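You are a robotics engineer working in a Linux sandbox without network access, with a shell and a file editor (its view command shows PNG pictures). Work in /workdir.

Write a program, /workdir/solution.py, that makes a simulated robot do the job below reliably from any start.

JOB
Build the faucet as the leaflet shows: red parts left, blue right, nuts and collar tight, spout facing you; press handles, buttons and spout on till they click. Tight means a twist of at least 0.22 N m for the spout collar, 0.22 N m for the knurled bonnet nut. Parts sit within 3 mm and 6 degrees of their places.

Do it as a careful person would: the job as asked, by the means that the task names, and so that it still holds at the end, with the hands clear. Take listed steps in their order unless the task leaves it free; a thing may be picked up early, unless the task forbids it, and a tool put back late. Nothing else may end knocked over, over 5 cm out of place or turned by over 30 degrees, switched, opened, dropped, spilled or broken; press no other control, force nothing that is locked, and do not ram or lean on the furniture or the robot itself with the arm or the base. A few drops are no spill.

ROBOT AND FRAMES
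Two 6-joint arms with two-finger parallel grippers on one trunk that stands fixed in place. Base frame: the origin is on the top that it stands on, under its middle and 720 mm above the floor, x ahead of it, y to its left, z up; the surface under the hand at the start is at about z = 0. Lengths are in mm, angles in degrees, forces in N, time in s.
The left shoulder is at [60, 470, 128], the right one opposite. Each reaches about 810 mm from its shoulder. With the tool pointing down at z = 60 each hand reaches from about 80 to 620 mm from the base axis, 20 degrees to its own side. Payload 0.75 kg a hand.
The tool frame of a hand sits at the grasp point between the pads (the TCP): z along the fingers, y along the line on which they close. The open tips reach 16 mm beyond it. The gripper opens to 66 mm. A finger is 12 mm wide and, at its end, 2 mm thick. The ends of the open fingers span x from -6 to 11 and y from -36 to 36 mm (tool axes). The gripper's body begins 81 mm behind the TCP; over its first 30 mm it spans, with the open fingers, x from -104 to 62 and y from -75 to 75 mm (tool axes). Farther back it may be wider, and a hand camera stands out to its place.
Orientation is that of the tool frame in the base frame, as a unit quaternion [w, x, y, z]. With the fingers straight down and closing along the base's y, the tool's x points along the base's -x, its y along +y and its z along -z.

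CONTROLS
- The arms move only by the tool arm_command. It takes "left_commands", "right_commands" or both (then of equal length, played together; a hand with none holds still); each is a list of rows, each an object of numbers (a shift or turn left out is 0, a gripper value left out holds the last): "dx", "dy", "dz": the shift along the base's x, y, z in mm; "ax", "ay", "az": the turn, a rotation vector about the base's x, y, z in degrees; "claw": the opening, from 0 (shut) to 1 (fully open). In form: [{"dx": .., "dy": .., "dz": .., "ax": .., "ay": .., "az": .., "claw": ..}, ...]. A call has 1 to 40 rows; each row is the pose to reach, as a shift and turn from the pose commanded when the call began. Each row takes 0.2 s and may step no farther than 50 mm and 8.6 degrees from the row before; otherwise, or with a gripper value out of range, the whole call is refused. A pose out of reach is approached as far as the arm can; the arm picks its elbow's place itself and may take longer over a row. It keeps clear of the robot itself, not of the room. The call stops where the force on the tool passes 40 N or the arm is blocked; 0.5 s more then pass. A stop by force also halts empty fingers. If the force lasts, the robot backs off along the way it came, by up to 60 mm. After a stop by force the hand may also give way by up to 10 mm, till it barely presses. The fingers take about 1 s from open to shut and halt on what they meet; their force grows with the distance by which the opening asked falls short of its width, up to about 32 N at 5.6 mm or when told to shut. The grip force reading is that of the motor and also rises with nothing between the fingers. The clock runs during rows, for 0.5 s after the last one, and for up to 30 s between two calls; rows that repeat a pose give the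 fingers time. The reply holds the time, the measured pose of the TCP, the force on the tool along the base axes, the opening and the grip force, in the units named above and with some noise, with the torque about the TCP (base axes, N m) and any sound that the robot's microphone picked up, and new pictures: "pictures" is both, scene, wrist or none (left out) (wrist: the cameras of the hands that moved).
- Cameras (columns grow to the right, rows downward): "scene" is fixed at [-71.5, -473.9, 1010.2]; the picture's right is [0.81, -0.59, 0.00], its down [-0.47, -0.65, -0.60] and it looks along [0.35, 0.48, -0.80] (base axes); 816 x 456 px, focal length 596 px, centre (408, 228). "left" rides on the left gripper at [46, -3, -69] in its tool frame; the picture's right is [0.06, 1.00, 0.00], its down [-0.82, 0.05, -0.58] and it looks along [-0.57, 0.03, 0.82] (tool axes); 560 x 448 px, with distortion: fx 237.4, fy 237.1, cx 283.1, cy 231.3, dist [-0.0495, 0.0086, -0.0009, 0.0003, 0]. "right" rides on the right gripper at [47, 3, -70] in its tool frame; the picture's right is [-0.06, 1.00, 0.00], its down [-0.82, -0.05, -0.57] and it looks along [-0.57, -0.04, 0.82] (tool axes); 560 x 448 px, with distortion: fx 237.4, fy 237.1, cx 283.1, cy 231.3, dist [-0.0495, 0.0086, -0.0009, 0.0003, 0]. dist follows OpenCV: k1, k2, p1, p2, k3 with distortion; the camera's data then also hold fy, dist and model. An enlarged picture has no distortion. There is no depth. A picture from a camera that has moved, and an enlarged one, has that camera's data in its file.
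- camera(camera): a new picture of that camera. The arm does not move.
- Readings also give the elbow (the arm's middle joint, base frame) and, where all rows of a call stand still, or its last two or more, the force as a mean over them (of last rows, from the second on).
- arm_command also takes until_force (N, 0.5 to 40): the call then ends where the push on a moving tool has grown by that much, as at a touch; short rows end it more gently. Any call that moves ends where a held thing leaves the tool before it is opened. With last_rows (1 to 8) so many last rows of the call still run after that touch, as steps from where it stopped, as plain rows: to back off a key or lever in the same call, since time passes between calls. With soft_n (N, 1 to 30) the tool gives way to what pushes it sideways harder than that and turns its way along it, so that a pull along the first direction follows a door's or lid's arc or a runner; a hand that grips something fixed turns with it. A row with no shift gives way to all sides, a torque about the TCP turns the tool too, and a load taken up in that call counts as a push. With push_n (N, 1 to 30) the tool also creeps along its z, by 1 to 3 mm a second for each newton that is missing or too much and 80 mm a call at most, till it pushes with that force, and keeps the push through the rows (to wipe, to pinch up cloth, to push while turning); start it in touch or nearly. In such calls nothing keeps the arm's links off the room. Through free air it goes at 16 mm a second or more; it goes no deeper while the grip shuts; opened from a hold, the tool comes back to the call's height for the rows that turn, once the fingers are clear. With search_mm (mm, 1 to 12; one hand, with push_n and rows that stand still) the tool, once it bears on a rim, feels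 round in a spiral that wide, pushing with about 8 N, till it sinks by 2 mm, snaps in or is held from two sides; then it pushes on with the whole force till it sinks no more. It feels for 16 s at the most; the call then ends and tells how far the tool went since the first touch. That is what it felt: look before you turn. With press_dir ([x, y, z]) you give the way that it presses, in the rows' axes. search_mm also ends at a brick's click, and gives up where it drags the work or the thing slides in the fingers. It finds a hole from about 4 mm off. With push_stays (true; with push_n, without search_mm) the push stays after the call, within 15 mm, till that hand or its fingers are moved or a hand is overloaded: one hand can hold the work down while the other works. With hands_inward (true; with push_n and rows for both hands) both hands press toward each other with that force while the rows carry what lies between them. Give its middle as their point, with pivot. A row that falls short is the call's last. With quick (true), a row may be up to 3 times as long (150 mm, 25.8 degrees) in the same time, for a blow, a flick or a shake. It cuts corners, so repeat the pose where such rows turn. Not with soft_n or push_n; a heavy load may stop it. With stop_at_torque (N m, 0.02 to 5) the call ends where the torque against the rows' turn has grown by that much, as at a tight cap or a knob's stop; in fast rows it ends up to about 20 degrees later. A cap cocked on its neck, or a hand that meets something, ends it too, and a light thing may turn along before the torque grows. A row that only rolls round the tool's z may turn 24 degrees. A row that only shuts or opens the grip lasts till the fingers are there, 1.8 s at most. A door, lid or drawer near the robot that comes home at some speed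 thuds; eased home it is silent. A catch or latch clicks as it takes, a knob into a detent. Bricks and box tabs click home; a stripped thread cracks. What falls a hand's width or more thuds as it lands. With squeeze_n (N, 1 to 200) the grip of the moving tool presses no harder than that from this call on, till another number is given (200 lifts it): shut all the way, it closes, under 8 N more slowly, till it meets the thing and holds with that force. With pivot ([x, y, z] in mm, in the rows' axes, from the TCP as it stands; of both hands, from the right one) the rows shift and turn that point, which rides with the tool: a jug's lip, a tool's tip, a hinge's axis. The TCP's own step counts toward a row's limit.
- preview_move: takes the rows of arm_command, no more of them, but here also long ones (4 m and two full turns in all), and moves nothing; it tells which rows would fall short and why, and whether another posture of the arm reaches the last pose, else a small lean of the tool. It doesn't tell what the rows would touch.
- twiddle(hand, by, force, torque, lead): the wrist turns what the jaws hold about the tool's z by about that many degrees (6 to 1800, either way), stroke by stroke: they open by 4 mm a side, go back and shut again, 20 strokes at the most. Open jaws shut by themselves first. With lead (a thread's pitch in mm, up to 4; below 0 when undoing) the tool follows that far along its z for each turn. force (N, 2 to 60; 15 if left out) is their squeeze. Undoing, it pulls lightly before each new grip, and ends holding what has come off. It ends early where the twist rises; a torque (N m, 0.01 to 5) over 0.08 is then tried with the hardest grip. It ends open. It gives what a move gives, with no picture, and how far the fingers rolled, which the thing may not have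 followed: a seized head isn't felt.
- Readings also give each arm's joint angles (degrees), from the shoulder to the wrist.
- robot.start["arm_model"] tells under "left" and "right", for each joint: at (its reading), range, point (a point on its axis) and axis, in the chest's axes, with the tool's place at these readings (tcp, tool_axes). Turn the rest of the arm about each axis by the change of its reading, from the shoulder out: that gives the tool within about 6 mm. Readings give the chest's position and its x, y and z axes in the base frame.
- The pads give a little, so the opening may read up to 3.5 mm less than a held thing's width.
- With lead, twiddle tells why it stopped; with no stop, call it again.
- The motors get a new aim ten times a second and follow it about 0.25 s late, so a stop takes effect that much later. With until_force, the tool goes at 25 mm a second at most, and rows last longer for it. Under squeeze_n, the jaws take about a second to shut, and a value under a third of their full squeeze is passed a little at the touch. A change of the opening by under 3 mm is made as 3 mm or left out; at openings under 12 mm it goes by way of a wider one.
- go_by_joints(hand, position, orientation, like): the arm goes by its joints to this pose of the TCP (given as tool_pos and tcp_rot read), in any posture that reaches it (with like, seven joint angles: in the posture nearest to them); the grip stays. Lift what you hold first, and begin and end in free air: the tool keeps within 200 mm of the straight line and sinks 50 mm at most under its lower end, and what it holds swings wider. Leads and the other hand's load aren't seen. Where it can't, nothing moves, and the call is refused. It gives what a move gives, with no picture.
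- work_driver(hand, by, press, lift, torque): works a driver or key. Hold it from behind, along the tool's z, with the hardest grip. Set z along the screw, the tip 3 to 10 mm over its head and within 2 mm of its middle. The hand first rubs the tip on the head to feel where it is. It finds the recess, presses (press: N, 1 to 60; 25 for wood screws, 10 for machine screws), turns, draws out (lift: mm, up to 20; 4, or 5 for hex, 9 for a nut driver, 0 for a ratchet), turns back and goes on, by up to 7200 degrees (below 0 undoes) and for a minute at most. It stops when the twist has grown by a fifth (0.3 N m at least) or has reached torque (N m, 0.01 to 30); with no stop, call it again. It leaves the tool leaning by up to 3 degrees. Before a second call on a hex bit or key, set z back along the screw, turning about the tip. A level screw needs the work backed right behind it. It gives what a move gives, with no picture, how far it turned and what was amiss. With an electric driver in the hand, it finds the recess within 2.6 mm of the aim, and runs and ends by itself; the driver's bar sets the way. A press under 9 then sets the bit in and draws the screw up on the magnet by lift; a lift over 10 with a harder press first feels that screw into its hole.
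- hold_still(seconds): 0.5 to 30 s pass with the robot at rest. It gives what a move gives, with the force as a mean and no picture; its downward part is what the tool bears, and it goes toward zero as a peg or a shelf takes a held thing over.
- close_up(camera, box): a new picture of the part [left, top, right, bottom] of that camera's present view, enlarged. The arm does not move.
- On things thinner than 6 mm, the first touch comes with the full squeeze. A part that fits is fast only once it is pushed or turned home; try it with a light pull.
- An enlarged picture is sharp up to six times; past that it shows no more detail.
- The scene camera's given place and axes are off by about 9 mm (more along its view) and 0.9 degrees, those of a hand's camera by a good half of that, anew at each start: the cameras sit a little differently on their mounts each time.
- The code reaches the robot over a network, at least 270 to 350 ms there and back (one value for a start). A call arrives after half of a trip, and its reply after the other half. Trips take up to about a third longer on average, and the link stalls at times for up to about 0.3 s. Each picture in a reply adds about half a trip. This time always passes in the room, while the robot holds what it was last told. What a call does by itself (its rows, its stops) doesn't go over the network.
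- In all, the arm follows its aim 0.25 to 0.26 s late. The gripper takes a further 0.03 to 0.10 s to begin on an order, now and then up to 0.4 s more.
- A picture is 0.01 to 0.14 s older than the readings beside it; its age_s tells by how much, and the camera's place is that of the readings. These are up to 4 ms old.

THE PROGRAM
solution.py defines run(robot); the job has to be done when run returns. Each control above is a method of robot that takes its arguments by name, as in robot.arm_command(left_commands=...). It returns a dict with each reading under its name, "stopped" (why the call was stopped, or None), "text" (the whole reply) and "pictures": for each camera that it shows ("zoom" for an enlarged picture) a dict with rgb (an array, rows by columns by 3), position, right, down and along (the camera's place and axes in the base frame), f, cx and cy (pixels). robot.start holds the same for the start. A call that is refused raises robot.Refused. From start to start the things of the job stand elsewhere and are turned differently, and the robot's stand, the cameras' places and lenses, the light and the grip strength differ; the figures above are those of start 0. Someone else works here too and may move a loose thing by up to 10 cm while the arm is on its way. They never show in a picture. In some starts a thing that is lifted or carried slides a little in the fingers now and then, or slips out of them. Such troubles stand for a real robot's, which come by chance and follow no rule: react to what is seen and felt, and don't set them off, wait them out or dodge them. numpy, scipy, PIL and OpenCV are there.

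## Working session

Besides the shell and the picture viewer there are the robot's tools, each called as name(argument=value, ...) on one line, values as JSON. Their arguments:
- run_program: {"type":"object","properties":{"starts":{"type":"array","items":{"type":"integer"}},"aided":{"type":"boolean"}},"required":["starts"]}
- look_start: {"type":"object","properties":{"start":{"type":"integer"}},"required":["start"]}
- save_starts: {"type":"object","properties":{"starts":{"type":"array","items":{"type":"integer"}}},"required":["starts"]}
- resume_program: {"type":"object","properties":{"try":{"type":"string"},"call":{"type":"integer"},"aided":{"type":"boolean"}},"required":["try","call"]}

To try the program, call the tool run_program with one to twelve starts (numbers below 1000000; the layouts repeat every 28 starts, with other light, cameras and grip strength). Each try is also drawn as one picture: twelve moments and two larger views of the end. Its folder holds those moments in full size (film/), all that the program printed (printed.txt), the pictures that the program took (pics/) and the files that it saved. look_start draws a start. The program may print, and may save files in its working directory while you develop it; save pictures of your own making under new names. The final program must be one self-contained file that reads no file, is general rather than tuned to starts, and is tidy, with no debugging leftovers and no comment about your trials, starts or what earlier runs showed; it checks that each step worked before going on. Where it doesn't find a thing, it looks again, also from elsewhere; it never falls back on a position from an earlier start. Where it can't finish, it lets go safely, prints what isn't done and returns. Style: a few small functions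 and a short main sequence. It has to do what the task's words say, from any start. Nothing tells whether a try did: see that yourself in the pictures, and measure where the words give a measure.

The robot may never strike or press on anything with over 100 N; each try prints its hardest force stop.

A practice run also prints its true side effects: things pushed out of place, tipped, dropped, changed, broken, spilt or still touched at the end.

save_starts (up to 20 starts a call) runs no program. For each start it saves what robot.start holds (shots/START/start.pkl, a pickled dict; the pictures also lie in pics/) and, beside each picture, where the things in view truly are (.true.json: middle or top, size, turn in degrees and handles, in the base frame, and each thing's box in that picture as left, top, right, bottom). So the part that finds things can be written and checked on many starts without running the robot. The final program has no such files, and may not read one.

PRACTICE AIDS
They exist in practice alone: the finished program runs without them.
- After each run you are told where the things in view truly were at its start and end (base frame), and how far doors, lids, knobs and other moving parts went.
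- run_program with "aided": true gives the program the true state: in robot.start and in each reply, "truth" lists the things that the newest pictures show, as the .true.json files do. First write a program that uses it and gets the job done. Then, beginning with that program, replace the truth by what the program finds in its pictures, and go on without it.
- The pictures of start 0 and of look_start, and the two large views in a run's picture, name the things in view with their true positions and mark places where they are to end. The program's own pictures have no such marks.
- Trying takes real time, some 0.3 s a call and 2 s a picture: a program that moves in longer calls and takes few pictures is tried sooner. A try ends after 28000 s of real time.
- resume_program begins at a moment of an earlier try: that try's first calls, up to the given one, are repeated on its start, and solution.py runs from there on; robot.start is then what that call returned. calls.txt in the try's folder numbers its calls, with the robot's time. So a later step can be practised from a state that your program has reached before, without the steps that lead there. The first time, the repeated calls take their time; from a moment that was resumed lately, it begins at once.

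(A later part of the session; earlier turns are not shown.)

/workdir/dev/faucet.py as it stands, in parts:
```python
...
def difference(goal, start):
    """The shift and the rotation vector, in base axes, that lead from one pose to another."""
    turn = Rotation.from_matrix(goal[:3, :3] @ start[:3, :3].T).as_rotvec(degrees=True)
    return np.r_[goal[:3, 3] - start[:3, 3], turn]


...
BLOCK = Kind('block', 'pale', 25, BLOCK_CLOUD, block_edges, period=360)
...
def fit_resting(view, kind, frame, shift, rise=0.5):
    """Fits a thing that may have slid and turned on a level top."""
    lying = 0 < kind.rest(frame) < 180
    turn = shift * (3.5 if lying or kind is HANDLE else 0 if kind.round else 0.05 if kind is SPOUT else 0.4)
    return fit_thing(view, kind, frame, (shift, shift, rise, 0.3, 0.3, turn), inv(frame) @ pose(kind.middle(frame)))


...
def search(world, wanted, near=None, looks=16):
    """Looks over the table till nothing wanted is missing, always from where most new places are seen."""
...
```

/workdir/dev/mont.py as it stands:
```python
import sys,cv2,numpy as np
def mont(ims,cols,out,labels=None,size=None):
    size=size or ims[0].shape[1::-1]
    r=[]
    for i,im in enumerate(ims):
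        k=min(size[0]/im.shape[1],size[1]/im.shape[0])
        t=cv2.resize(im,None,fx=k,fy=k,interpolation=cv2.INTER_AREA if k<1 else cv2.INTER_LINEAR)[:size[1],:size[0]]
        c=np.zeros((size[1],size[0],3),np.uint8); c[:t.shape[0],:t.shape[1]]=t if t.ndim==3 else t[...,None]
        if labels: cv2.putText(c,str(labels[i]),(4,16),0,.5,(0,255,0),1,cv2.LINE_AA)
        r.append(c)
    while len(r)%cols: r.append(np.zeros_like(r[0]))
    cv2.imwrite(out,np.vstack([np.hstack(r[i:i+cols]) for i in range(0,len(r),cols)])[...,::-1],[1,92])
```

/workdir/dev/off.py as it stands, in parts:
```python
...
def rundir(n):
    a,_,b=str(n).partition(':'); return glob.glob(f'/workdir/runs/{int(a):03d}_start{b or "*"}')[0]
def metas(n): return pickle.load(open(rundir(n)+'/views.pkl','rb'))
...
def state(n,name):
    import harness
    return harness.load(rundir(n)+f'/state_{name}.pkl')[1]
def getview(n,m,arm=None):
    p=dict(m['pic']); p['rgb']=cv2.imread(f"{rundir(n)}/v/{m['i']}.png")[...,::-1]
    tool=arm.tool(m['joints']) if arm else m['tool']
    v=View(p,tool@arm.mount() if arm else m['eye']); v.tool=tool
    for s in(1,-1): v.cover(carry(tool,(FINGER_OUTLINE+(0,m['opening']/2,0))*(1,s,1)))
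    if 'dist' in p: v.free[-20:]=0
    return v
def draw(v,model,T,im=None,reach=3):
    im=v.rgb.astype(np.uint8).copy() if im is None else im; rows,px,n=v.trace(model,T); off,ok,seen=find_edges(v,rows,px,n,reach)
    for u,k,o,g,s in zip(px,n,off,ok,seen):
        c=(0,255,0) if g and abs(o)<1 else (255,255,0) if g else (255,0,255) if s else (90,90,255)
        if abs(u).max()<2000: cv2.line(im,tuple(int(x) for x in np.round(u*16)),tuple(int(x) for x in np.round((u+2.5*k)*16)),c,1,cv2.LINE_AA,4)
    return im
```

```bash
cd /workdir; grep -n "PLAN spout" -A70 runs/036_start48/dbg.txt | grep -v IDENT | cut -c1-220 | head -120; dev/py dev/plans.py spo 20 2 5 11
```

```text
608:[814 1904s] PLAN spout [ 366.04 -133.25   10.68] left True cost 12.0 lean 64 [232.79 112.75  61.  ] tilts 2>0 0.8s
609-[818 1917s]     measure v 154 spout [6.  6.  0.5 0.3 0.3 0.3] share 0.74 136 moved [-1.8   0.37 -1.53  0.04  0.39  0.52]
610-[821 1922s]    settle 3 [-0.37  0.01 -0.26  0.08 -0.07 -0.13]
611-[822 1922s]     measure v 155 spout [2.  2.  0.5 0.3 0.3 0.1] share 0.75 130 moved [-0.6  -0.45  0.48  0.01  0.21 -0.08]
612-[823 1926s]       slide [ 32.28 -16.13 -17.29] miss [ 0.02  0.63  0.78 -0.03  0.16  0.09] F [-4.2 13.7  1. ] {}
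613-[824 1927s]       slide [ 3.97 -2.59 -3.05] miss [ 0.11 -1.3  -1.37  0.09  0.18  0.12] F [-4.9 13.3  0.3] {}
614-[825 1928s]   TOOK spout open 17.3 gf 26.0 F [-0.9  5.   1.3] M [-0.06  0.23 -0.04] [-75.  46.  59.  66.  46. -88.]
615-[826 1931s]       slide [ 0.  0. 57.] miss [ -0.42   1.98 -21.96   2.37   0.88   0.55] F [  4.  -12.7 -14.5] {}
616-[827 1931s]     measure v 156 spout [1.5 0.7 1.5 0.2 1.5 0.1] share 0.67 61 moved [ 9.7  -3.28  0.76 -1.38 -4.95 -0.17]
617-[827 1931s]    load spout change [-5.51  1.43  8.54 -0.54 -5.05  0.81] vs nominal [-5.67  2.5   6.45 -0.74 -5.14  0.83] open 17.3 gf 26.0 F [  4.  -12.7 -14.5] M [-0.03 -0.29 -0.23]
618-[828 1934s]       slide [ 0.    0.   21.03] miss [-0.03 -0.85 -8.98  0.72  0.03 -0.42] F [  6.6 -22.2 -14.8] {}
619-[829 1934s]     measure v 157 spout [1.5 0.7 1.5 0.2 1.5 0.1] share 0.63 59 moved [ 5.16 -2.05  0.96 -0.93 -2.58 -0.48]
620-[829 1934s]    load spout change [-3.52  0.56  4.37  0.11 -2.75  0.45] vs nominal [-9.18  3.07 10.82 -0.62 -7.89  1.25] open 17.3 gf 26.2 F [  6.6 -22.2 -14.8] M [-0.02 -0.21 -0.24]
621-[830 1937s]   STOP arm_command stopped in row 4 (left hand): the force on the tool passed its limit at 40 N (the readings are from after the stop); the commanded pose is now the measured one
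622-[830 1937s] PRINT Trying again: the left arm was stopped: stopped in row 4 (left hand): the force on the tool passed its limit at 40 N (the readings are from after the stop); the commanded pose is now the measured on
623-[831 1938s]       slide [0. 0. 0.] miss [ 1.2   0.3  -1.    0.08 -0.03  0.07] F [ 0.7 -1.3 -0.5] {}
624-[832 1938s]     measure v 158 spout [1.5 0.7 1.5 0.2 1.5 0.1] share 0.59 55 moved [ 3.3  -1.39  0.35 -0.75 -1.77  0.05]
625-[832 1938s]    load spout change [-2.09  0.28  2.91 -0.28 -1.9  -0.01] vs nominal [-11.28   3.35  13.74  -0.92  -9.79   1.25] open 17.3 gf 26.4 F [ 0.7 -1.3 -0.5] M [0.22 0.1  0.15]
626-[834 1942s]       slide [-3.38 -0.26 15.5 ] miss [  0.29  -2.43 -10.15   0.6    0.29  -0.13] F [  5.7 -18.4 -11.2] {}
627-[835 1942s]     measure v 159 spout [1.5 0.7 1.5 0.2 1.5 0.1] share 0.64 63 moved [10.05 -4.13 -0.04 -1.99 -5.1  -0.13]
628-[835 1942s]    load spout change [-6.54  0.89  8.63 -0.24 -5.44  0.51] vs nominal [-17.81   4.24  22.37  -1.18 -15.23   1.73] open 17.5 gf 26.1 F [  5.7 -18.4 -11.2] M [ 0.02 -0.31 -0.15]
629-[844 1956s]    settle 9 [ 1.17  0.62 -5.58  0.56  0.15 -0.03]
630-[844 1956s]   LOWER from [ 0.86  1.77 27.44  0.56  0.15 -0.03] [-72.  49.  39.  36.  60. -59.]
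631-[845 1957s]       slide [-1.17 -0.62 -5.98] miss [ 0.61  0.58  5.88 -0.15 -0.64 -0.29] F [  6.6 -23.5   2.4] {}
632-[846 1959s]    press 5 {} 2s went [ 0.75 -0.24 -0.09 -0.5  -0.74 -0.15] open 17.5 gf 26.0 F [  5.9 -19.    5.2] M [0.38 0.14 0.12] {}
633-[847 1971s]    press 8 {'search_mm': 4} 12s went [-9.41  1.   -1.69 -1.45 -1.71  0.01] open 17.7 gf 26.3 F [  4.2 -10.9   9.3] M [ 0.41 -0.35  0.17] {'the left tool went since the first touch': [-9.3, 0.4, -1.7]}
634-[848 1973s]       slide [ 8.04 -1.33 -5.72] miss [-0.71 -5.43  5.71 -0.87 -0.85 -0.19] F [-3.8 13.3 15.5] {}
635-[849 1975s]    press 5 {} 2s went [-0.52  1.47  0.01  1.18  1.06  0.42] open 17.5 gf 26.1 F [-2.2 12.6  9.4] M [ 0.07 -0.43 -0.11] {}
636-[850 1975s]     measure v 160 spout [1.5 0.7 1.5 0.2 1.5 0.1] share 0.35 38 moved [ 5.1  -0.05 -0.33  0.59 -0.15  0.07]
637-[850 1975s]     measure v 160 spout [ 6.   0.7  6.   0.2 14.   0.1] share 0.33 38 moved [ 5.11  0.16 -1.36  2.26  3.69  0.13]
638-[850 1975s]    load spout change [-2.87  2.24  3.58 -0.45  0.13  0.39] vs nominal [-20.68   6.48  25.95  -1.58 -15.1    2.19] open 17.5 gf 26.1 F [-2.2 12.6  9.4] M [ 0.07 -0.43 -0.11]
639-[851 1993s]    press 8 {'search_mm': 5} 19s went [-4.15 -3.54 -3.31  1.13  0.28  0.63] open 17.7 gf 26.1 F [ 4.  -8.5 12. ] M [ 0.33 -0.27  0.06] {'the left tool went since the first touch': [-4.2, -3.5, -3.1]}
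640-[852 1995s]       slide [ 0.6   8.8  -5.94] miss [-8.19 -0.17  5.32 -0.12  0.58 -0.43] F [  6.1 -15.6   8. ] {}
641-[853 1997s]    press 5 {} 2s went [-0.1   0.1  -0.   -0.17  0.12  0.14] open 17.7 gf 26.2 F [  5.6 -13.7   6.3] M [ 0.41 -0.17  0.13] {}
642-[854 1997s]     measure v 161 spout [1.5 0.7 1.5 0.2 1.5 0.1] share 0.35 38 moved [ 7.75 -2.02  2.89 -0.22 -2.42 -0.06]
643-[854 1997s]     measure v 161 spout [ 6.   0.7  6.   0.2 14.   0.1] share 0.31 36 moved [-0.48  1.04  1.59  2.26  4.1  -0.01]
644-[854 1997s]    load spout change [-7.47  1.63  3.76 -0.51 -2.25  0.77] vs nominal [-28.15   8.11  29.71  -2.03 -17.35   2.99] open 17.7 gf 26.2 F [  5.6 -13.7   6.3] M [ 0.41 -0.17  0.13]
645-[855 2016s]    press 8 {'search_mm': 6} 19s went [ 4.68 -2.99 -1.45 -1.97 -0.98 -0.28] open 17.5 gf 25.7 F [-0.8  5.5  9.9] M [ 0.07 -0.15 -0.07] {'the left tool went since the first touch': [5.3, -2.9, -1.3]}
646-[856 2017s]       slide [ 0.74  4.63 -5.27] miss [-4.13 -7.92  3.18 -0.58 -1.23 -0.6 ] F [-5.8 16.8 16.6] {}
647-[857 2019s]    press 5 {} 2s went [-3.11  0.98 -0.89  1.31  1.31  0.29] open 17.7 gf 25.9 F [-2.6 12.8 10.1] M [ 0.07 -0.46 -0.06] {}
648-[858 2019s]     measure v 162 spout [1.5 0.7 1.5 0.2 1.5 0.1] share 0.31 33 moved [ 1.28 -0.62  4.21 -0.28 -0.94 -0.02]
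649-[858 2019s]     measure v 162 spout [ 6.   0.7  6.   0.2 14.   0.1] share 0.29 34 moved [13.8  -3.87 -3.01  0.81  0.07  0.33]
650-[858 2019s]    load spout change [0. 0. 0. 0. 0. 0.] vs nominal [-28.15   8.11  29.71  -2.03 -17.35   2.99] open 17.7 gf 25.9 F [-2.6 12.8 10.1] M [ 0.07 -0.46 -0.06]
651-[858 2019s] PRINT Trying again: the spout does not go on.
652-[859 2023s]       slide [ 0.    0.   37.73] miss [ -4.4    3.34 -30.91   2.31   2.62   0.82] F [-5.7 22.  -5.7] {}
653-[860 2023s]     measure v 163 spout [1.5 0.7 1.5 0.2 1.5 0.1] share 0.19 20 moved [ 6.38 -5.21  4.92 -1.71 -2.14 -0.12]
654-[860 2023s]     measure v 163 spout [ 6.   0.7  6.   0.2 14.   0.1] share 0.26 28 moved [ 26.17 -11.99  -3.71  -5.08 -10.98  -0.53]
655-[860 2023s]    load spout change [0. 0. 0. 0. 0. 0.] vs nominal [-28.15   8.11  29.71  -2.03 -17.35   2.99] open 17.5 gf 25.3 F [-5.7 22.  -5.7] M [-0.11 -0.22 -0.04]
656-[861 2027s]       slide [ 0.   0.  31.1] miss [-0.9  -1.45 -0.46  0.1  -0.15 -0.4 ] F [ 0.3  3.7 -0.2] {}
657-[862 2027s]     measure v 164 spout [1.5 0.7 1.5 0.2 1.5 0.1] share 0.18 19 moved [ 2.6  -2.26  4.31 -0.35 -0.44  0.04]
658-[862 2027s]     measure v 164 spout [ 6.   0.7  6.   0.2 14.   0.1] share 0.30 33 moved [ 29.55 -14.74  -5.66  -7.6  -14.38  -0.82]
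659-[862 2027s]    load spout change [0. 0. 0. 0. 0. 0.] vs nominal [-28.15   8.11  29.71  -2.03 -17.35   2.99] open 17.5 gf 25.6 F [ 0.3  3.7 -0.2] M [-0.12 -0.17 -0.05]
660-[863 2030s]   STOP arm_command stopped in row 2 (left hand): the force on the tool passed its limit at 40 N (the readings are from after the stop); the commanded pose is now the measured one
661-[863 2030s] PRINT Trying again: the left arm was stopped: stopped in row 2 (left hand): the force on the tool passed its limit at 40 N (the readings are from after the stop); the commanded pose is now the measured on
662-[864 2032s]       slide [ 0.   0.  40.3] miss [ -0.17  -0.46 -10.1    0.61   0.63   0.29] F [-1.4  5.5 -0.2] {}
663-[865 2032s]     measure v 165 spout [1.5 0.7 1.5 0.2 1.5 0.1] share 0.20 22 moved [ 2.03 -1.55 -3.73  0.89  1.09  0.21]
664-[865 2032s]     measure v 165 spout [ 6.   0.7  6.   0.2 14.   0.1] share 0.20 21 moved [ 25.6  -13.9    2.98  -5.14 -10.27  -1.15]
665-[865 2032s]    load spout change [0. 0. 0. 0. 0. 0.] vs nominal [-28.15   8.11  29.71  -2.03 -17.35   2.99] open 17.5 gf 26.0 F [-1.4  5.5 -0.2] M [-0.12 -0.18 -0.08]
666-[866 2035s]   STOP arm_command stopped in row 2 (left hand): the force on the tool passed its limit at 40 N (the readings are from after the stop); the commanded pose is now the measured one
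667-[866 2035s] PRINT Trying again: the left arm was stopped: stopped in row 2 (left hand): the force on the tool passed its limit at 40 N (the readings are from after the stop); the commanded pose is now the measured on
668-[867 2037s]       slide [ 0.    0.   40.41] miss [ -0.72   2.31 -10.3    0.52   0.16  -0.  ] F [-3.  11.8 -2. ] {}
669-[868 2037s]     measure v 166 spout [1.5 0.7 1.5 0.2 1.5 0.1] share 0.15 16 moved [ 2.93 -4.19 -2.49  0.48  1.55  0.51]
670-[868 2037s]     measure v 166 spout [ 6.   0.7  6.   0.2 14.   0.1] share 0.16 25 moved [-27.01  12.25  12.88  11.01  20.37   3.74]
671-[868 2037s]    load spout change [0. 0. 0. 0. 0. 0.] vs nominal [-28.15   8.11  29.71  -2.03 -17.35   2.99] open 17.5 gf 26.0 F [-3.  11.8 -2. ] M [-0.11 -0.21 -0.06]
672-[869 2040s]   STOP arm_command stopped in row 3 (left hand): the force on the tool passed its limit at 40 N (the readings are from after the stop); the commanded pose is now the measured one
673-[869 2040s] PRINT Trying again: the left arm was stopped: stopped in row 3 (left hand): the force on the tool passed its limit at 40 N (the readings are from after the stop); the commanded pose is now the measured on
674-[870 2043s]       slide [ 0.    0.   37.11] miss [ -2.24   0.62 -11.82   0.74   0.58  -0.08] F [-4.3 16.7 -6.2] {}
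675-[871 2043s]     measure v 167 spout [1.5 0.7 1.5 0.2 1.5 0.1] share 0.28 27 moved [-0.5  -3.13  8.11 -1.19 -2.11 -0.35]
676-[871 2043s]     measure v 167 spout [ 6.   0.7  6.   0.2 14.   0.1] share 0.23 26 moved [ 0.25 -0.35  0.14  0.24  0.39  0.08]
677-[871 2043s]    load spout change [0. 0. 0. 0. 0. 0.] vs nominal [-28.15   8.11  29.71  -2.03 -17.35   2.99] open 17.5 gf 26.2 F [-4.3 16.7 -6.2] M [-0.09 -0.22 -0.07]
678-[872 2046s]   STOP arm_command stopped in row 3 (left hand): the force on the tool passed its limit at 40 N (the readings are from after the stop); the commanded pose is now the measured one
20 x235 y110 spo:L12/52[j42] 1s
2 x235 y10 spo:R8>(378,-228,39,t0)R5/30 0s
5 x235 y110 spo:R10>(346,-180,32,t0)R6/40 1s
11 x235 y-190 spo:R2 0s
```

```bash
cd /workdir; for d in runs/035_* runs/036_*; do echo $d; grep -E "PRINT" $d/dbg.txt | cut -c1-140 | head -5; done; for d in runs/035_* runs/036_*; do grep -A1000 "PLAN red button" $d/dbg.txt | grep -E "PLAN .* button|load .*button" | sed -E 's/change.*vs nom/nom/; s/ gf.*//; s/\[[0-9]+ [0-9]+s\]//' | awk '/PLAN/{print; n=0; next} {n++; if(n==1) print}' | cut -c1-150 | paste - - | sed -E 's/ +/ /g; s/tilts.*load//' ; done
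```

```text
runs/035_start35
[131 363s] PRINT Trying again: the collar is not where it was seen.
[264 675s] PRINT Trying again: the red cartridge is not between the fingers.
[652 1506s] PRINT Trying again: the handle is not between the fingers.
runs/035_start38
[515 1260s] PRINT Trying again: the dome is not where it was seen.
[668 1599s] PRINT Trying again: the red button does not click.
[798 1895s] PRINT Trying again: the spout does not go on.
runs/035_start40
[759 1750s] PRINT Trying again: the red button is not what it seemed.
runs/035_start44
[402 1005s] PRINT Trying again: the nut is not where it was seen.
runs/036_start39
[76 271s] PRINT Trying again: the deck plate is not where it was seen.
runs/036_start42
[118 330s] PRINT Trying again: the collar is not where it was seen.
[693 1597s] PRINT Trying again: the red button is not where it was seen.
[737 1722s] PRINT Trying again: the red button does not click.
[761 1765s] PRINT Trying again: the red button is not where it was seen.
[795 1867s] PRINT Trying again: the red button is not what it seemed.
runs/036_start43
[244 666s] PRINT Trying again: the red cartridge does not go on.
[879 2010s] PRINT Trying again: the spout does not go on.
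[946 2196s] PRINT Trying again: the spout does not go on.
[1006 2346s] PRINT Trying again: the spout does not click.
[1034 2428s] PRINT Trying again: the spout is not where it was seen.
runs/036_start45
[573 1416s] PRINT Trying again: the dome is not what it seemed.
runs/036_start46
[786 1806s] PRINT Trying again: the spout is not on its seat.
[823 1910s] PRINT Trying again: the spout was not found.
[862 2009s] PRINT Trying again: the spout was not found.
[902 2110s] PRINT Trying again: the spout was not found.
[941 2211s] PRINT Trying again: the spout was not found.
runs/036_start47
[775 1799s] PRINT Trying again: the spout does not go on.
[817 1887s] PRINT Trying again: the right arm was stopped: stopped in row 5 (right hand): the force on the tool passed its limit at 45 N (th
[880 2066s] PRINT Trying again: the spout does not go on.
[902 2110s] PRINT Trying again: the spout is not where it was seen.
[908 2129s] PRINT Trying again: the spout is not where it was seen.
runs/036_start48
[667 1553s] PRINT Trying again: the red button is not where it was seen.
[830 1937s] PRINT Trying again: the left arm was stopped: stopped in row 4 (left hand): the force on the tool passed its limit at 40 N (the 
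[858 2019s] PRINT Trying again: the spout does not go on.
[863 2030s] PRINT Trying again: the left arm was stopped: stopped in row 2 (left hand): the force on the tool passed its limit at 40 N (the 
[866 2035s] PRINT Trying again: the left arm was stopped: stopped in row 2 (left hand): the force on the tool passed its limit at 40 N (the 
runs/036_start49
[498 1255s] PRINT Trying again: the dome is not where it was seen.
 PLAN red button [ 449.92 -188.36 0.05] right False cost 15.1 lean 12 [120. -60. 0.]  red button nominal [ 0.05 -0.1 2. 0.25 -0.23 0.02] open 19.3
 PLAN red button [119.94 -59.7 0. ] left True cost 1.5 lean 0 [283.38 154.67 123. ]  red button nominal [-1.21 0.36 -0.39 -0.41 -0.53 0.23] open 19.3
 PLAN blue button [ 156.67 -365.51 0.05] right True cost 8.1 lean 12 [281.72 -45.32 123. ]  blue button nominal [-0.1 -0. 0.32 0.1 0.07 -0.02] open 19.5
 PLAN red button [ 296.57 -223.21 0. ] right True cost 12.0 lean 24 [291.16 61.04 123. ]  red button nominal [-1.58 -0.33 -1.4 0.39 0.04 0.17] open 19.5
 PLAN red button [ 295.54 -223.61 0.89] right True cost 12.7 lean 24 [291.16 61.04 123. ]  red button nominal [-0.31 -0.26 -0.15 -0.07 -0.02 0.26] open 19.5
 PLAN blue button [ 155.93 -342.65 0. ] right True cost 3.2 lean 0 [ 291.44 -138.96 123. ]  blue button nominal [-0.05 -0.28 -0.56 0.18 -0.29 0.19] open 19.5
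 PLAN red button [ 386.1 -502.65 0.05] right True cost 2.5 lean 0 [280.29 -40.01 123. ] tilts 1>0 0.3s	 PLAN red button [ 385.71 -503.28 19.7 ] right False cost 7.1 lean 135 [ 226.54 -506.54 10.5 ] tilts 180>90 3.0s
 load red button nominal [ 1.22 0.01 -1.92 0.09 0.92 0.18] open 19.6	 PLAN red button [ 226.59 -506.38 10.5 ] right False cost 13.7 lean 102 [ 120. -209.25 10.5 ] tilts 90>90 21.6s
 load red button nominal [ 1.4 -0.22 -2.77 -0.07 -0.61 0.49] open 19.6	 PLAN red button [ 120. -208.38 10.5 ] left False cost 4.6 lean 45 [120. 260. 0.] tilts 90>0 6.6s
 load red button nominal [-1.75 -0.13 -0.52 0.22 -0.33 0.11] open 19.6	 PLAN red button [120.37 260.6 0. ] left True cost 5.5 lean 12 [280.29 -40.01 123. ] tilts 0>0 0.3s
 load red button nominal [-0.54 0.02 0.05 -0.19 0.08 0.41] open 19.6	 PLAN blue button [ 359.7 -530.27 0.01] right True cost 0.7 lean 0 [ 280.74 -240.01 123. ] tilts 0>0 0.4s
 load blue button nominal [ 0.61 -0.23 -2.04 0.1 -0.15 -0.05] open 19.3	
 PLAN red button [ 173.71 -143.8 0.03] right True cost 4.8 lean 12 [287.52 12.76 123. ]  red button nominal [ 0.19 -0.05 -1.11 0.01 0.01 0.06] open 19.6
 PLAN blue button [ 483.22 -357.12 0.05] right True cost 0.8 lean 0 [ 288.57 -187.24 123. ]  blue button nominal [-1.14 -0.02 -1.16 -0.16 -0.43 -0.11] open 19.6
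 PLAN red button [ 344.89 -188.17 0. ] right True cost 1.1 lean 0 [241.38 -90.04 123. ]  red button nominal [-0.4 -0.14 -0.15 -0.04 0.41 -0.24] open 19.5
 PLAN blue button [ 326.92 -229.9 0.06] right True cost 1.9 lean 0 [ 241.81 -290.04 123. ]  blue button nominal [ 0.1 -0.13 0.34 0.02 0.3 0.16] open 19.5
 PLAN red button [422.59 40.47 0.09] left True cost 3.9 lean 0 [284.14 61.9 123. ] tilts 1>0 2.1s	 PLAN red button [264.32 -83.34 62.08] left True cost 6.8 lean 12 [284.14 61.9 123. ] tilts 1>0 4.1s
 load red button nominal [-1.5 0.04 -3.92 -0.33 0.41 0.29] open 19.4	 PLAN red button [264.81 -87.39 63.24] left True cost 8.2 lean 12 [284.14 61.9 123. ] tilts 0>0 1.8s
 PLAN red button [237.18 9.29 50.04] left True cost 4.9 lean 0 [284.14 61.9 123. ] tilts 0>0 4.1s	 PLAN red button [235.03 -4.51 61.78] left False cost 20.0 lean 90 [250.75 260. 10.5 ] tilts 90>90 30.9s
 load red button nominal [ 0.69 5.41 3.45 -1.1 -0.59 0.34] open 19.4	 PLAN red button [249.43 259.35 10.5 ] left False cost 5.7 lean 45 [280. 440. 0.] tilts 90>0 19.0s
 load red button nominal [ 0.08 -0. -1.38 0.03 -0.28 -0.31] open 19.4	 PLAN red button [279. 440.5 0. ] left True cost 1.9 lean 0 [284.14 61.9 123. ] tilts 0>0 0.9s
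 load red button nominal [ 0.56 -0.01 -0.21 -0.03 0.26 -0.06] open 19.4	 PLAN blue button [ 261.55 -232.69 0. ] right True cost 4.9 lean 12 [ 284.39 -138.1 123. ] tilts 0>0 1.1s
 load blue button nominal [ 0.13 -0.03 -0.37 -0.37 0.08 0.14] open 19.4	
 PLAN red button [ 148.31 -148.42 0.06] right False cost 8.1 lean 0 [160. -40. 0.]  red button nominal [-0.96 -0.02 -0.61 0.06 0.17 -0.09] open 19.4
 PLAN red button [160.78 -40.03 0. ] left True cost 1.6 lean 0 [285.11 61.93 123. ]  red button nominal [-0.29 0.24 -0.72 -0.51 0.05 -0.01] open 19.4
 PLAN blue button [ 402.46 -184.59 0. ] right True cost 0.9 lean 0 [ 286.03 -138.06 123. ]  blue button nominal [-1.08 0.01 -0.33 -0.09 0.4 -0.18] open 19.4
 PLAN red button [ 384.26 -623.73 0. ] right True cost 1.8 lean 0 [287.22 -88.58 123. ]  red button nominal [ 0.41 0.05 -0.33 0.08 0.1 -0.02] open 19.5
 PLAN blue button [ 347.55 -581.74 0. ] right True cost 4.1 lean 12 [ 287.97 -288.58 123. ]  blue button nominal [ 0.85 0.09 -0.53 0.03 0.02 0.03] open 19.5
 PLAN red button [ 390.96 -301.34 0.05] right True cost 1.0 lean 0 [ 287.74 -138.1 123. ]  red button nominal [-1.19 0.04 -1.3 -0.2 -0.74 -0.42] open 19.4
 PLAN blue button [ 152.85 -567.56 0. ] right True cost 10.5 lean 24 [ 288.99 -338.09 123. ]  blue button nominal [-0.11 0.03 -0.2 -0.22 -0.06 0.22] open 19.6
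 PLAN red button [ 151.36 -304.78 0.04] right False cost 8.5 lean 0 [120. -60. 0.]  red button nominal [-0.62 -0.12 -0.93 -0.1 -0.14 -0.12] open 19.4
 PLAN red button [120.67 -60.45 0. ] left True cost 1.8 lean 0 [287.42 62.74 123. ]  red button nominal [ 2.64 0.23 -1.57 -0.42 0.11 -0.03] open 19.4
 PLAN blue button [ 468.67 -406.8 0.04] right True cost 1.1 lean 0 [ 289.15 -137.25 123. ]  blue button nominal [ 0.31 -0.09 -1.64 -0.04 -0.14 -0.01] open 19.4
 PLAN red button [286.31 -75.29 10.56] right False cost 29.1 lean 90 [ 233.46 -313.46 10.5 ] tilts 90>90 41.1s	 PLAN red button [285.9 -75.17 10.66] right False cost 31.2 lean 102 [ 233.46 -313.46 10.5 ] tilts 91>90 49.1s
 load red button nominal [-4.88 0.09 -0.07 0.53 -1.62 0.53] open 19.6	 PLAN red button [ 232.71 -313.25 10.5 ] right False cost 5.6 lean 45 [ 220. -380. 0.] tilts 90>0 20.7s
 load red button nominal [-0.39 -0.05 -0.21 0.04 -0.55 0.45] open 19.6	 PLAN red button [ 219.51 -380.44 0. ] right False cost 12.5 lean 12 [120. 100. 0.] tilts 0>0 9.2s
 load red button nominal [ 0.51 0.04 -1.21 0.33 -0.3 -0. ] open 19.6	 PLAN red button [120.95 101.38 0. ] left True cost 1.1 lean 0 [232.73 212.75 123. ] tilts 0>0 0.3s
 load red button nominal [ 0.24 0.07 -0.37 0.08 0.24 -0.03] open 19.6	 PLAN blue button [155.5 -87.15 0. ] right True cost 5.8 lean 12 [232.84 12.75 123. ] tilts 0>0 1.4s
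 load blue button nominal [-0.93 0.12 -1.1 -0.38 0.03 -0.07] open 19.6	
 PLAN red button [461.98 -28.3 0.06] right True cost 9.4 lean 12 [278.84 59.81 123. ]  red button nominal [ 3.18 -0.03 1.36 -0.16 1.13 -0.18] open 19.1
 PLAN blue button [ 316.37 -228.86 0.04] right True cost 6.4 lean 12 [ 279.12 -140.19 123. ]  blue button nominal [ 1.38 -0.1 -1.39 -0.25 0.46 -0.07] open 19.1
```

```bash
cd /workdir; for d in runs/035_* runs/036_start{39,42,45,49}; do echo $d; grep -A1000 "PLAN spout" $d/dbg.txt | grep -E "PLAN|load |LOWER|press|PRINT|STOP|240|\[4\. " | sed -E 's/change.*vs nom/nom/; s/ gf.* F/ F/; s/ M \[[^]]*\]//; s/^\[[0-9]+ [0-9]+s\]//; s/ +/ /g; s/the (right|left) tool went since the first touch/w/' | cut -c1-150 | head -24; done
```

```text
runs/035_start35
 PLAN spout [ 401.17 -212.61 8.65] right False cost 11.0 lean 0 [ 401.17 -212.61 8.65] tilts 2>2 0.5s
 press 1 {} 1s went [ 0.1 0.3 0.09 -0.05 0.08 0.19] open 17.2 F [-4.9 -3. -0.1] {}
 measure v 164 spout [4. 4. 1.5 0.7 0.7 7. ] share 0.57 115 moved [-2.11 -3.33 -2.73 -0.09 1.33 1.44]
 PLAN spout [ 397.4 -216.98 7.86] right True cost 6.2 lean 40 [282.55 54.67 61. ] tilts 3>0 0.4s
 load spout nominal [ 1.85 -0.72 4.06 0.03 1.03 0.3 ] open 17.2 F [ 1.3 1.8 -7.3]
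 load spout nominal [ 0.91 0.24 -0.29 -0.03 -0.59 0.61] open 17.2 F [ 9.1 15. 1.8]
 LOWER from [-0.11 -0.39 31.11 -0.24 -0.03 0.28] [ 59. 19. 74. 27. 53. -41.]
 press 5 {} 2s went [ -0.69 -0.78 -15.1 -0.14 0.1 0.12] open 17.2 F [1.7 2. 2.9] {}
 LOWER to [-0.6 0.87 0.6 0.4 0.23 -0.07] 
 press 12 {} 2s went [ 0.3 3.89 -0.76 1.97 -0.22 -0.35] open 17.2 F [ 3.9 7.2 12.6] {}
 press 20 {} 2s went [ 0.04 0.08 -2.56 1.19 -0.35 0.2 ] open 17.2 F [ 1.1 -1.9 21.5] {'heard': 'snap'}
 press 1 {} 2s went [ 0.24 -2.22 0.08 -1.43 0.32 -0.12] open 17.2 F [-3.5 -7.3 6.8] {}
 measure v 169 spout [4. 4. 1.5 0.7 0.7 7. ] share 0.66 176 moved [-1.69 1.12 -1.38 0.35 0.23 -1.92]
runs/035_start38
 PLAN spout [ 413.24 -305.01 8.99] right False cost 7.9 lean 0 [ 413.24 -305.01 8.99] tilts 2>2 0.5s
 press 1 {} 2s went [-0.2 0. 0.1 0. -0. -0. ] open 17.2 F [10.4 5.8 -0.3] {}
 measure v 150 spout [4. 4. 1.5 0.7 0.7 7. ] share 0.67 139 moved [ 0.6 -2.11 1.65 0.05 0.48 1.39]
 PLAN spout [ 412.35 -306.64 10.69] right True cost 4.5 lean 30 [291.3 -38.96 61. ] tilts 2>0 0.1s
 load spout nominal [-13.46 0.59 5.43 -0.24 -6.6 0.3 ] open 17.2 F [ 1.8 1.5 -10.4]
 load spout nominal [-18.33 1.01 8. -0.42 -9.46 0.35] open 17.2 F [12.4 16. 0.2]
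 LOWER from [-7.97 5.91 42.52 1.3 0.3 0.25] [ 54. 18. 69. 20. 85. -68.]
 press 5 {} 2s went [ 1.31 -0. -0.2 -0. 0.01 -0.13] open 17.2 F [-3.5 -0.2 7.2] {}
 press 8 {'search_mm': 4} 17s went [-3.53 0.2 -4.17 -0.21 -0.76 -0.59] open 17.2 F [-6.6 -9.2 1.4] {'w': [-3.5, 0.6, -4.3]}
 press 5 {} 2s went [-0.11 0.11 -0.01 -0.02 -0.05 0.35] open 17.2 F [-6.1 -8. 4.6] {}
 load spout nominal [-11.37 0.61 1.84 -0.36 -5.07 0.25] open 17.2 F [-6.1 -8. 4.6]
 press 8 {'search_mm': 5} 16s went [-5.5 8.9 -1.7 -0.31 0.84 2.48] open 17.2 F [-8. -9.5 9.2] {'w': [-5.4, 8.9, -1.7]}
 press 5 {} 2s went [ 2.85 -3.2 0.46 -0.48 0.12 -0.16] open 17.2 F [-0.6 3.9 7.2] {}
 load spout nominal [-13. 2.64 0.44 -1.18 -4.15 0.71] open 17.2 F [-0.6 3.9 7.2]
 press 8 {'search_mm': 6} 19s went [ 4.87 -0.71 -4.12 1.03 -0.21 0.39] open 17.5 F [ 1.4 9.1 12.7] {'w': [4.3, -0.5, -3.9]}
 press 5 {} 2s went [ 0.52 -3.07 0.06 -0.88 -0.01 0.18] open 17.2 F [-2. 1.2 8. ] {}
 load spout nominal [-17.59 1.97 -1.68 -1.03 -7.04 0.64] open 17.2 F [-2. 1.2 8. ]
 PRINT Trying again: the spout does not go on.
 load spout nominal [-18.62 1.49 0.17 -0.81 -8.55 0.56] open 17.2 F [ -8. -9.1 -10.3]
 load spout nominal [-21.83 1.71 1.7 -0.97 -9.89 0.68] open 17.2 F [10.7 7.1 -3.8]
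 LOWER from [ 0.24 -0.09 33.61 -0.31 0.32 -0.16] [ 34. 4. 101. -19. 72. 66.]
 LOWER to [ 0.86 -0.55 0.88 -0. -0.2 0.09] 
 press 1 {} 2s went [ 0.1 -0.09 -0.1 -0.04 -0.06 -0.03] open 17.2 F [-2.2 -2.8 -2.8] {}
 measure v 160 spout [4. 4. 1.5 0.7 0.7 7. ] share 0.66 137 moved [-1.13 -1. 0.14 -0.02 0.49 2.08]
runs/035_start40
 PLAN spout [ 447.68 -393.66 11.54] right True cost 2.5 lean 0 [ 280.51 -140.01 61. ] tilts 2>0 0.1s
 load spout nominal [-3.02 -0.17 3.58 0.07 -0.5 0.02] open 17.1 F [ 1.8 0.3 -7.6]
 load spout nominal [ 9.96 -0.15 2.67 0.05 4.6 0.05] open 17.1 F [ 7.5 11.9 4.3]
 LOWER from [-0.05 0.52 32.95 0.08 0.17 0.18] [ 54. 10. 72. 3. 100. -124.]
 LOWER to [-0.89 0.21 2.63 0.25 0.09 -0.26] 
 press 12 {} 2s went [-0.39 -0.86 -1.54 1.24 -1.01 -0.15] open 17.1 F [ 4.1 5.7 14.2] {}
 press 20 {} 2s went [ 1.51 0.85 -1.32 1.37 -0.98 -0.35] open 17.4 F [ 4.2 5.6 23. ] {'heard': 'snap'}
 press 1 {} 2s went [-0. 0.18 -0.01 -0.88 0.63 0.29] open 17.4 F [-1.2 -1.1 -0.9] {}
 measure v 169 spout [4. 4. 1.5 0.7 0.7 7. ] share 0.72 190 moved [-1.07 -1.41 -1.15 -0.36 -0.04 -0.5 ]
runs/035_start44
 PLAN spout [ 358.98 -359.24 10.74] right False cost 7.3 lean 0 [ 358.98 -359.24 10.74] tilts 2>2 0.4s
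 press 1 {} 1s went [ 0.08 0.2 -0.02 -0.12 0.07 0.23] open 17.1 F [-2.9 -1.2 1.8] {}
 measure v 137 spout [4. 4. 1.5 0.7 0.7 7. ] share 0.61 129 moved [ 0.37 -0.85 -0.16 -0.65 0.31 -1.08]
 PLAN spout [ 358.66 -359.91 10.78] right True cost 4.4 lean 30 [288.05 -87.24 61. ] tilts 2>0 0.1s
 load spout nominal [ 1.41 1.1 -1.1 -0.37 0.75 1.03] open 17.1 F [ 1.4 1.5 -6.9]
 load spout nominal [ 1.58 0.93 -1.59 -0.33 0.74 0.88] open 17.1 F [9.7 9.5 0.9]
 LOWER from [ 0.08 -0.3 32.68 -0.28 0.06 0.07] [ 47. 10. 86. 27. 79. -81.]
 LOWER to [ 0.17 -0.25 2.04 0.01 0.15 -0.33] 
 press 12 {} 2s went [-1.79 3.97 -0.85 1.17 0.08 -0.3 ] open 17.1 F [ 3.7 3.1 13.4] {}
 press 20 {} 2s went [-0.18 -1.06 -0.68 0.44 -0.08 -0.36] open 17.1 F [ 0. -3.8 21.5] {'heard': 'snap'}
 press 1 {} 1s went [ 0.52 -1.78 -0.22 -0.94 -0.1 0.64] open 17.1 F [-5.3 -5.8 0.7] {}
 measure v 142 spout [4. 4. 1.5 0.7 0.7 7. ] share 0.72 191 moved [ 0.06 0.08 -0.73 -0. -0.32 -0.55]
runs/036_start39
 PLAN spout [ 384.63 -446.12 9.83] right True cost 1.6 lean 0 [ 241.59 -190.04 61. ] tilts 2>0 0.2s
 load spout nominal [-0.2 0.12 -1.71 -0.21 0.09 0.2 ] open 17.2 F [ 1.8 -0.5 -7.2]
 load spout nominal [12.25 -0.02 -1.61 -0.01 4.79 0.21] open 17.2 F [6. 9.4 2.8]
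 LOWER from [ 0.31 -0.03 32.73 -0.18 -0.13 -0.01] [ 55. -3. 90. 4. 99. -123.]
 slide [-0.01 -0.16 -5.99] miss [-0.78 -0.34 0.38 0.05 -0.02 0.02] F [4. 7.2 1.3] {}
 LOWER to [-0.54 0.23 2.19 -0.05 0.18 -0.01] 
 press 12 {} 2s went [ 0.6 0.8 -0.62 0.49 -0.35 -0.05] open 17.2 F [ 0.9 3.2 15.1] {}
 press 20 {} 2s went [ 0.54 -1.32 -1.01 0.5 -0.35 -0.16] open 17.2 F [-0.6 -0.8 22.6] {'heard': 'snap'}
 press 1 {} 1s went [ 0.09 0.1 -0.01 -0.64 0.46 0.16] open 17.2 F [-3.2 -4.7 -1.1] {}
 measure v 150 spout [4. 4. 1.5 0.7 0.7 7. ] share 0.72 192 moved [ 0.27 -0.83 -0.64 0.02 0.01 -0.28]
runs/036_start42
 PLAN spout [ 449.96 -322.67 10.49] right False cost 8.1 lean 0 [ 449.96 -322.67 10.49] tilts 2>2 0.4s
 press 1 {} 2s went [-0.5 -0.1 0.1 -0.06 0.2 0.9 ] open 17.1 F [-3.2 -1.1 2.4] {}
 measure v 193 spout [4. 4. 1.5 0.7 0.7 7. ] share 0.71 153 moved [-0.45 -1.56 0.28 -0.06 -0.15 -7.82]
 PLAN spout [ 449.36 -323.86 11.15] right True cost 4.4 lean 30 [284.26 -38.1 61. ] tilts 1>0 0.1s
 load spout nominal [-9.96 1.05 2.78 -0.25 -3.05 0.77] open 17.1 F [ 2.7 1.5 -10.6]
 load spout nominal [-12.7 0.25 6.22 0.49 -0.6 0.28] open 17.1 F [8.3 9.1 4.9]
 LOWER from [-6.13 8.17 39.61 1.19 0.78 0.24] [ 50. 16. 76. 29. 79. -74.]
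 press 5 {} 2s went [ 2.57 -5.01 0.65 -1.11 -0.33 0.23] open 17.1 F [-5.6 -3.3 4.7] {}
 press 8 {'search_mm': 4} 12s went [ 8.94 -8.94 -1.68 -0.39 0.47 -0.81] open 17.1 F [5.4 5.2 9.8] {'w': [8.8, -9.0, -1.9]}
 press 5 {} 2s went [-0.21 -0.71 -0.1 -0.41 0.11 0.25] open 17.1 F [ 1.5 -0.3 9.1] {}
 load spout nominal [-13.72 0.36 1. 0.39 0.74 0.36] open 17.1 F [ 1.5 -0.3 9.1]
 press 8 {'search_mm': 5} 14s went [ 9.06 -9.02 -2.56 0.2 0.31 -0.37] open 17.5 F [ 3.8 5.5 10.2] {'w': [8.9, -8.9, -2.4]}
 press 5 {} 2s went [-0.21 -1.91 -0.02 -0.58 -0.12 0.28] open 17.1 F [-1.2 -1.6 7. ] {}
 load spout nominal [-15.04 0.39 -1.51 0.1 -1.86 0.63] open 17.1 F [-1.2 -1.6 7. ]
 press 8 {'search_mm': 6} 13s went [ 7.97 -9.02 -2.34 0.26 0.5 -0.23] open 17.1 F [ 5.5 6.7 10.1] {'w': [8.0, -9.0, -2.4]}
 press 5 {} 2s went [-0.4 1.09 -0. 0.04 -0.01 0.03] open 17.1 F [-6. -7.7 2.9] {}
 load spout nominal [-14.78 2.1 -3.98 -0.75 -1.37 1.17] open 17.1 F [-6. -7.7 2.9]
 PRINT Trying again: the spout does not go on.
 load spout nominal [-27.85 1.18 1.1 -0.44 -12.07 1.01] open 17.1 F [ -7.8 -9.9 -10.4]
 load spout nominal [-31.76 1.02 2. -0.32 -13.91 0.97] open 17.1 F [12.8 7.2 -4. ]
 LOWER from [-0.36 0.74 32.68 -0.13 0.41 0.05] [ 28. 8. 96. -15. 70. 59.]
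 LOWER to [ 0.3 -0.04 0.63 0.15 -0.22 0.4 ] 
 press 1 {} 1s went [-0.2 -0.1 0. -0.01 0.05 -0.12] open 17.1 F [ 0.1 -0.7 -2.1] {}
 measure v 203 spout [4. 4. 1.5 0.7 0.7 7. ] share 0.68 143 moved [ 1.79 -1.36 -0.24 -0.84 0.3 2.71]
runs/036_start45
 PLAN spout [ 406.82 -442.23 9.3 ] right True cost 1.9 lean 0 [ 287.59 -188.58 61. ] tilts 2>0 0.1s
 load spout nominal [11.21 0.23 0.35 -0.05 4.16 -0.24] open 17.1 F [-0.3 0.7 -8.3]
 load spout nominal [12.1 0.17 -1.06 -0.02 4.59 -0.24] open 17.1 F [7.9 9.2 4.2]
 LOWER from [ 0.11 0.36 32.82 -0.1 -0.11 0.27] [ 49. 2. 83. 3. 99. -130.]
 LOWER to [ 0.62 -0.27 2.64 0.04 -0.23 -0.38] 
 press 12 {} 2s went [-1. -1.22 -1.66 1.28 -1.11 -0.23] open 17.1 F [ 3.8 2.6 14.9] {}
 press 20 {} 2s went [ 2.41 0.49 -1.37 1.08 -1.19 -0.31] open 17.4 F [ 4.3 4.7 22.8] {'heard': 'snap'}
 press 1 {} 1s went [ 0.1 0.11 -0.08 -0.75 0.65 0.27] open 17.1 F [ 0.9 -0.7 -0.8] {}
 measure v 158 spout [4. 4. 1.5 0.7 0.7 7. ] share 0.72 187 moved [-0.61 -0.51 -0.97 -0.02 0.36 -0.68]
runs/036_start49
 PLAN spout [ 396.88 -310.48 7.31] right False cost 7.8 lean 0 [ 396.88 -310.48 7.31] tilts 1>1 0.4s
 press 1 {} 2s went [ 0.4 0.3 -0.01 0.04 -0.09 0.1 ] open 17.2 F [-1.4 -1.3 4.9] {}
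 measure v 132 spout [4. 4. 1.5 0.7 0.7 7. ] share 0.59 123 moved [-0.36 -0.86 1.76 0.26 0.73 0.59]
 PLAN spout [ 398.3 -310.9 9.46] right True cost 4.4 lean 30 [278.98 -40.19 61. ] tilts 1>0 0.3s
 load spout nominal [ 3.22 0.96 1.48 -0.4 0.82 0.02] open 17.2 F [ 1.1 0.9 -8.5]
 load spout nominal [ 0.99 1.2 -1.79 -0.81 0.81 0.4 ] open 17.2 F [10.1 12.2 3.2]
 LOWER from [ 0.45 -0.13 31.65 -0.06 0.18 -0.1 ] [ 51. 14. 80. 31. 73. -71.]
 LOWER to [-0.99 0.36 2.15 0.3 0.02 0.49] 
 press 12 {} 2s went [-0.91 3.12 -1.29 1.17 0.46 -0.73] open 17.2 F [ 4. 3.3 14.9] {}
 press 20 {} 2s went [ 1.37 -2.12 -3.49 0.33 -0.17 -0.55] open 17.2 F [ 0.9 -4.9 20.9] {'heard': 'snap'}
 press 1 {} 2s went [ 0.11 0.11 -0.06 -0.74 0.12 0.17] open 17.2 F [-4.4 -4.9 0.1] {}
 measure v 137 spout [4. 4. 1.5 0.7 0.7 7. ] share 0.70 186 moved [-1.66 -0.82 -1.25 -0.11 0.71 1.12]
```

```bash
cd /workdir; cat > /tmp/blk.py <<'E'
from off import *
import re
ims=[];lab=[]
for run in '35:35 35:38 35:40 35:44 36:39 36:42 36:43 36:45 36:46 36:47 36:48 36:49'.split():
    L=open(rundir(run)+'/dbg.txt').read().split('\n'); M=metas(run); w=state(run,'11'); b=[t for t in w.things if t.kind is BLOCK][0]
    i=[k for k,l in enumerate(L) if 'load spout' in l][0]; n=int(re.search(r'v (\d+)',L[i-1])[1])
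    v0,v1=getview(run,M[n-1]),getview(run,M[n])
    f0=fit_resting(v0,BLOCK,b.pose,4); f1=fit_resting(v1,BLOCK,b.pose,4); f2=fit_resting(v1,BLOCK,f0.pose,1.5)
    print(run,'%.2f/%d %.2f/%d %.2f/%d'%(f0.share,f0.count,f1.share,f1.count,f2.share,f2.count),difference(f1.pose,b.pose))
    ims.append(draw(v1,BLOCK.edges,f1.pose)); lab.append(run+' %.2f'%f1.share)
mont(ims,4,'/workdir/out/s.jpg',lab,(400,320))
E
dev/py /tmp/blk.py
```

```text
35:35 0.38/17 0.00/0 0.00/0 [ 0.  0.  0. -0. -0.  0.]
35:38 0.29/13 0.00/0 0.00/0 [ 0.  0.  0.  0.  0. -0.]
35:40 0.62/65 0.69/93 0.72/97 [-0.44  0.59  0.64 -0.07  0.43  0.07]
35:44 0.25/11 0.25/11 0.27/12 [ 2.46 -3.01 -1.37  0.12  0.98  0.83]
36:39 0.56/55 0.65/87 0.67/90 [-0.8   0.93 -0.54 -1.01  0.5   0.13]
36:42 0.29/13 0.00/0 0.00/0 [ 0.  0.  0. -0.  0. -0.]
36:43 0.27/12 0.00/0 0.00/0 [ 0.  0.  0.  0.  0. -0.]
36:45 0.65/63 0.69/92 0.71/95 [ 0.14  1.35 -0.39  0.05  0.69  0.4 ]
36:46 0.57/56 0.00/0 0.06/8 [ 0.  0.  0.  0.  0. -0.]
36:47 0.34/15 0.00/0 0.00/0 [ 0.  0.  0. -0.  0. -0.]
36:48 0.27/12 0.00/0 0.00/0 [ 0.  0.  0.  0.  0. -0.]
36:49 0.31/14 0.27/12 0.29/13 [-0.62 -0.01 -0.   -0.   -0.01 -0.36]
```

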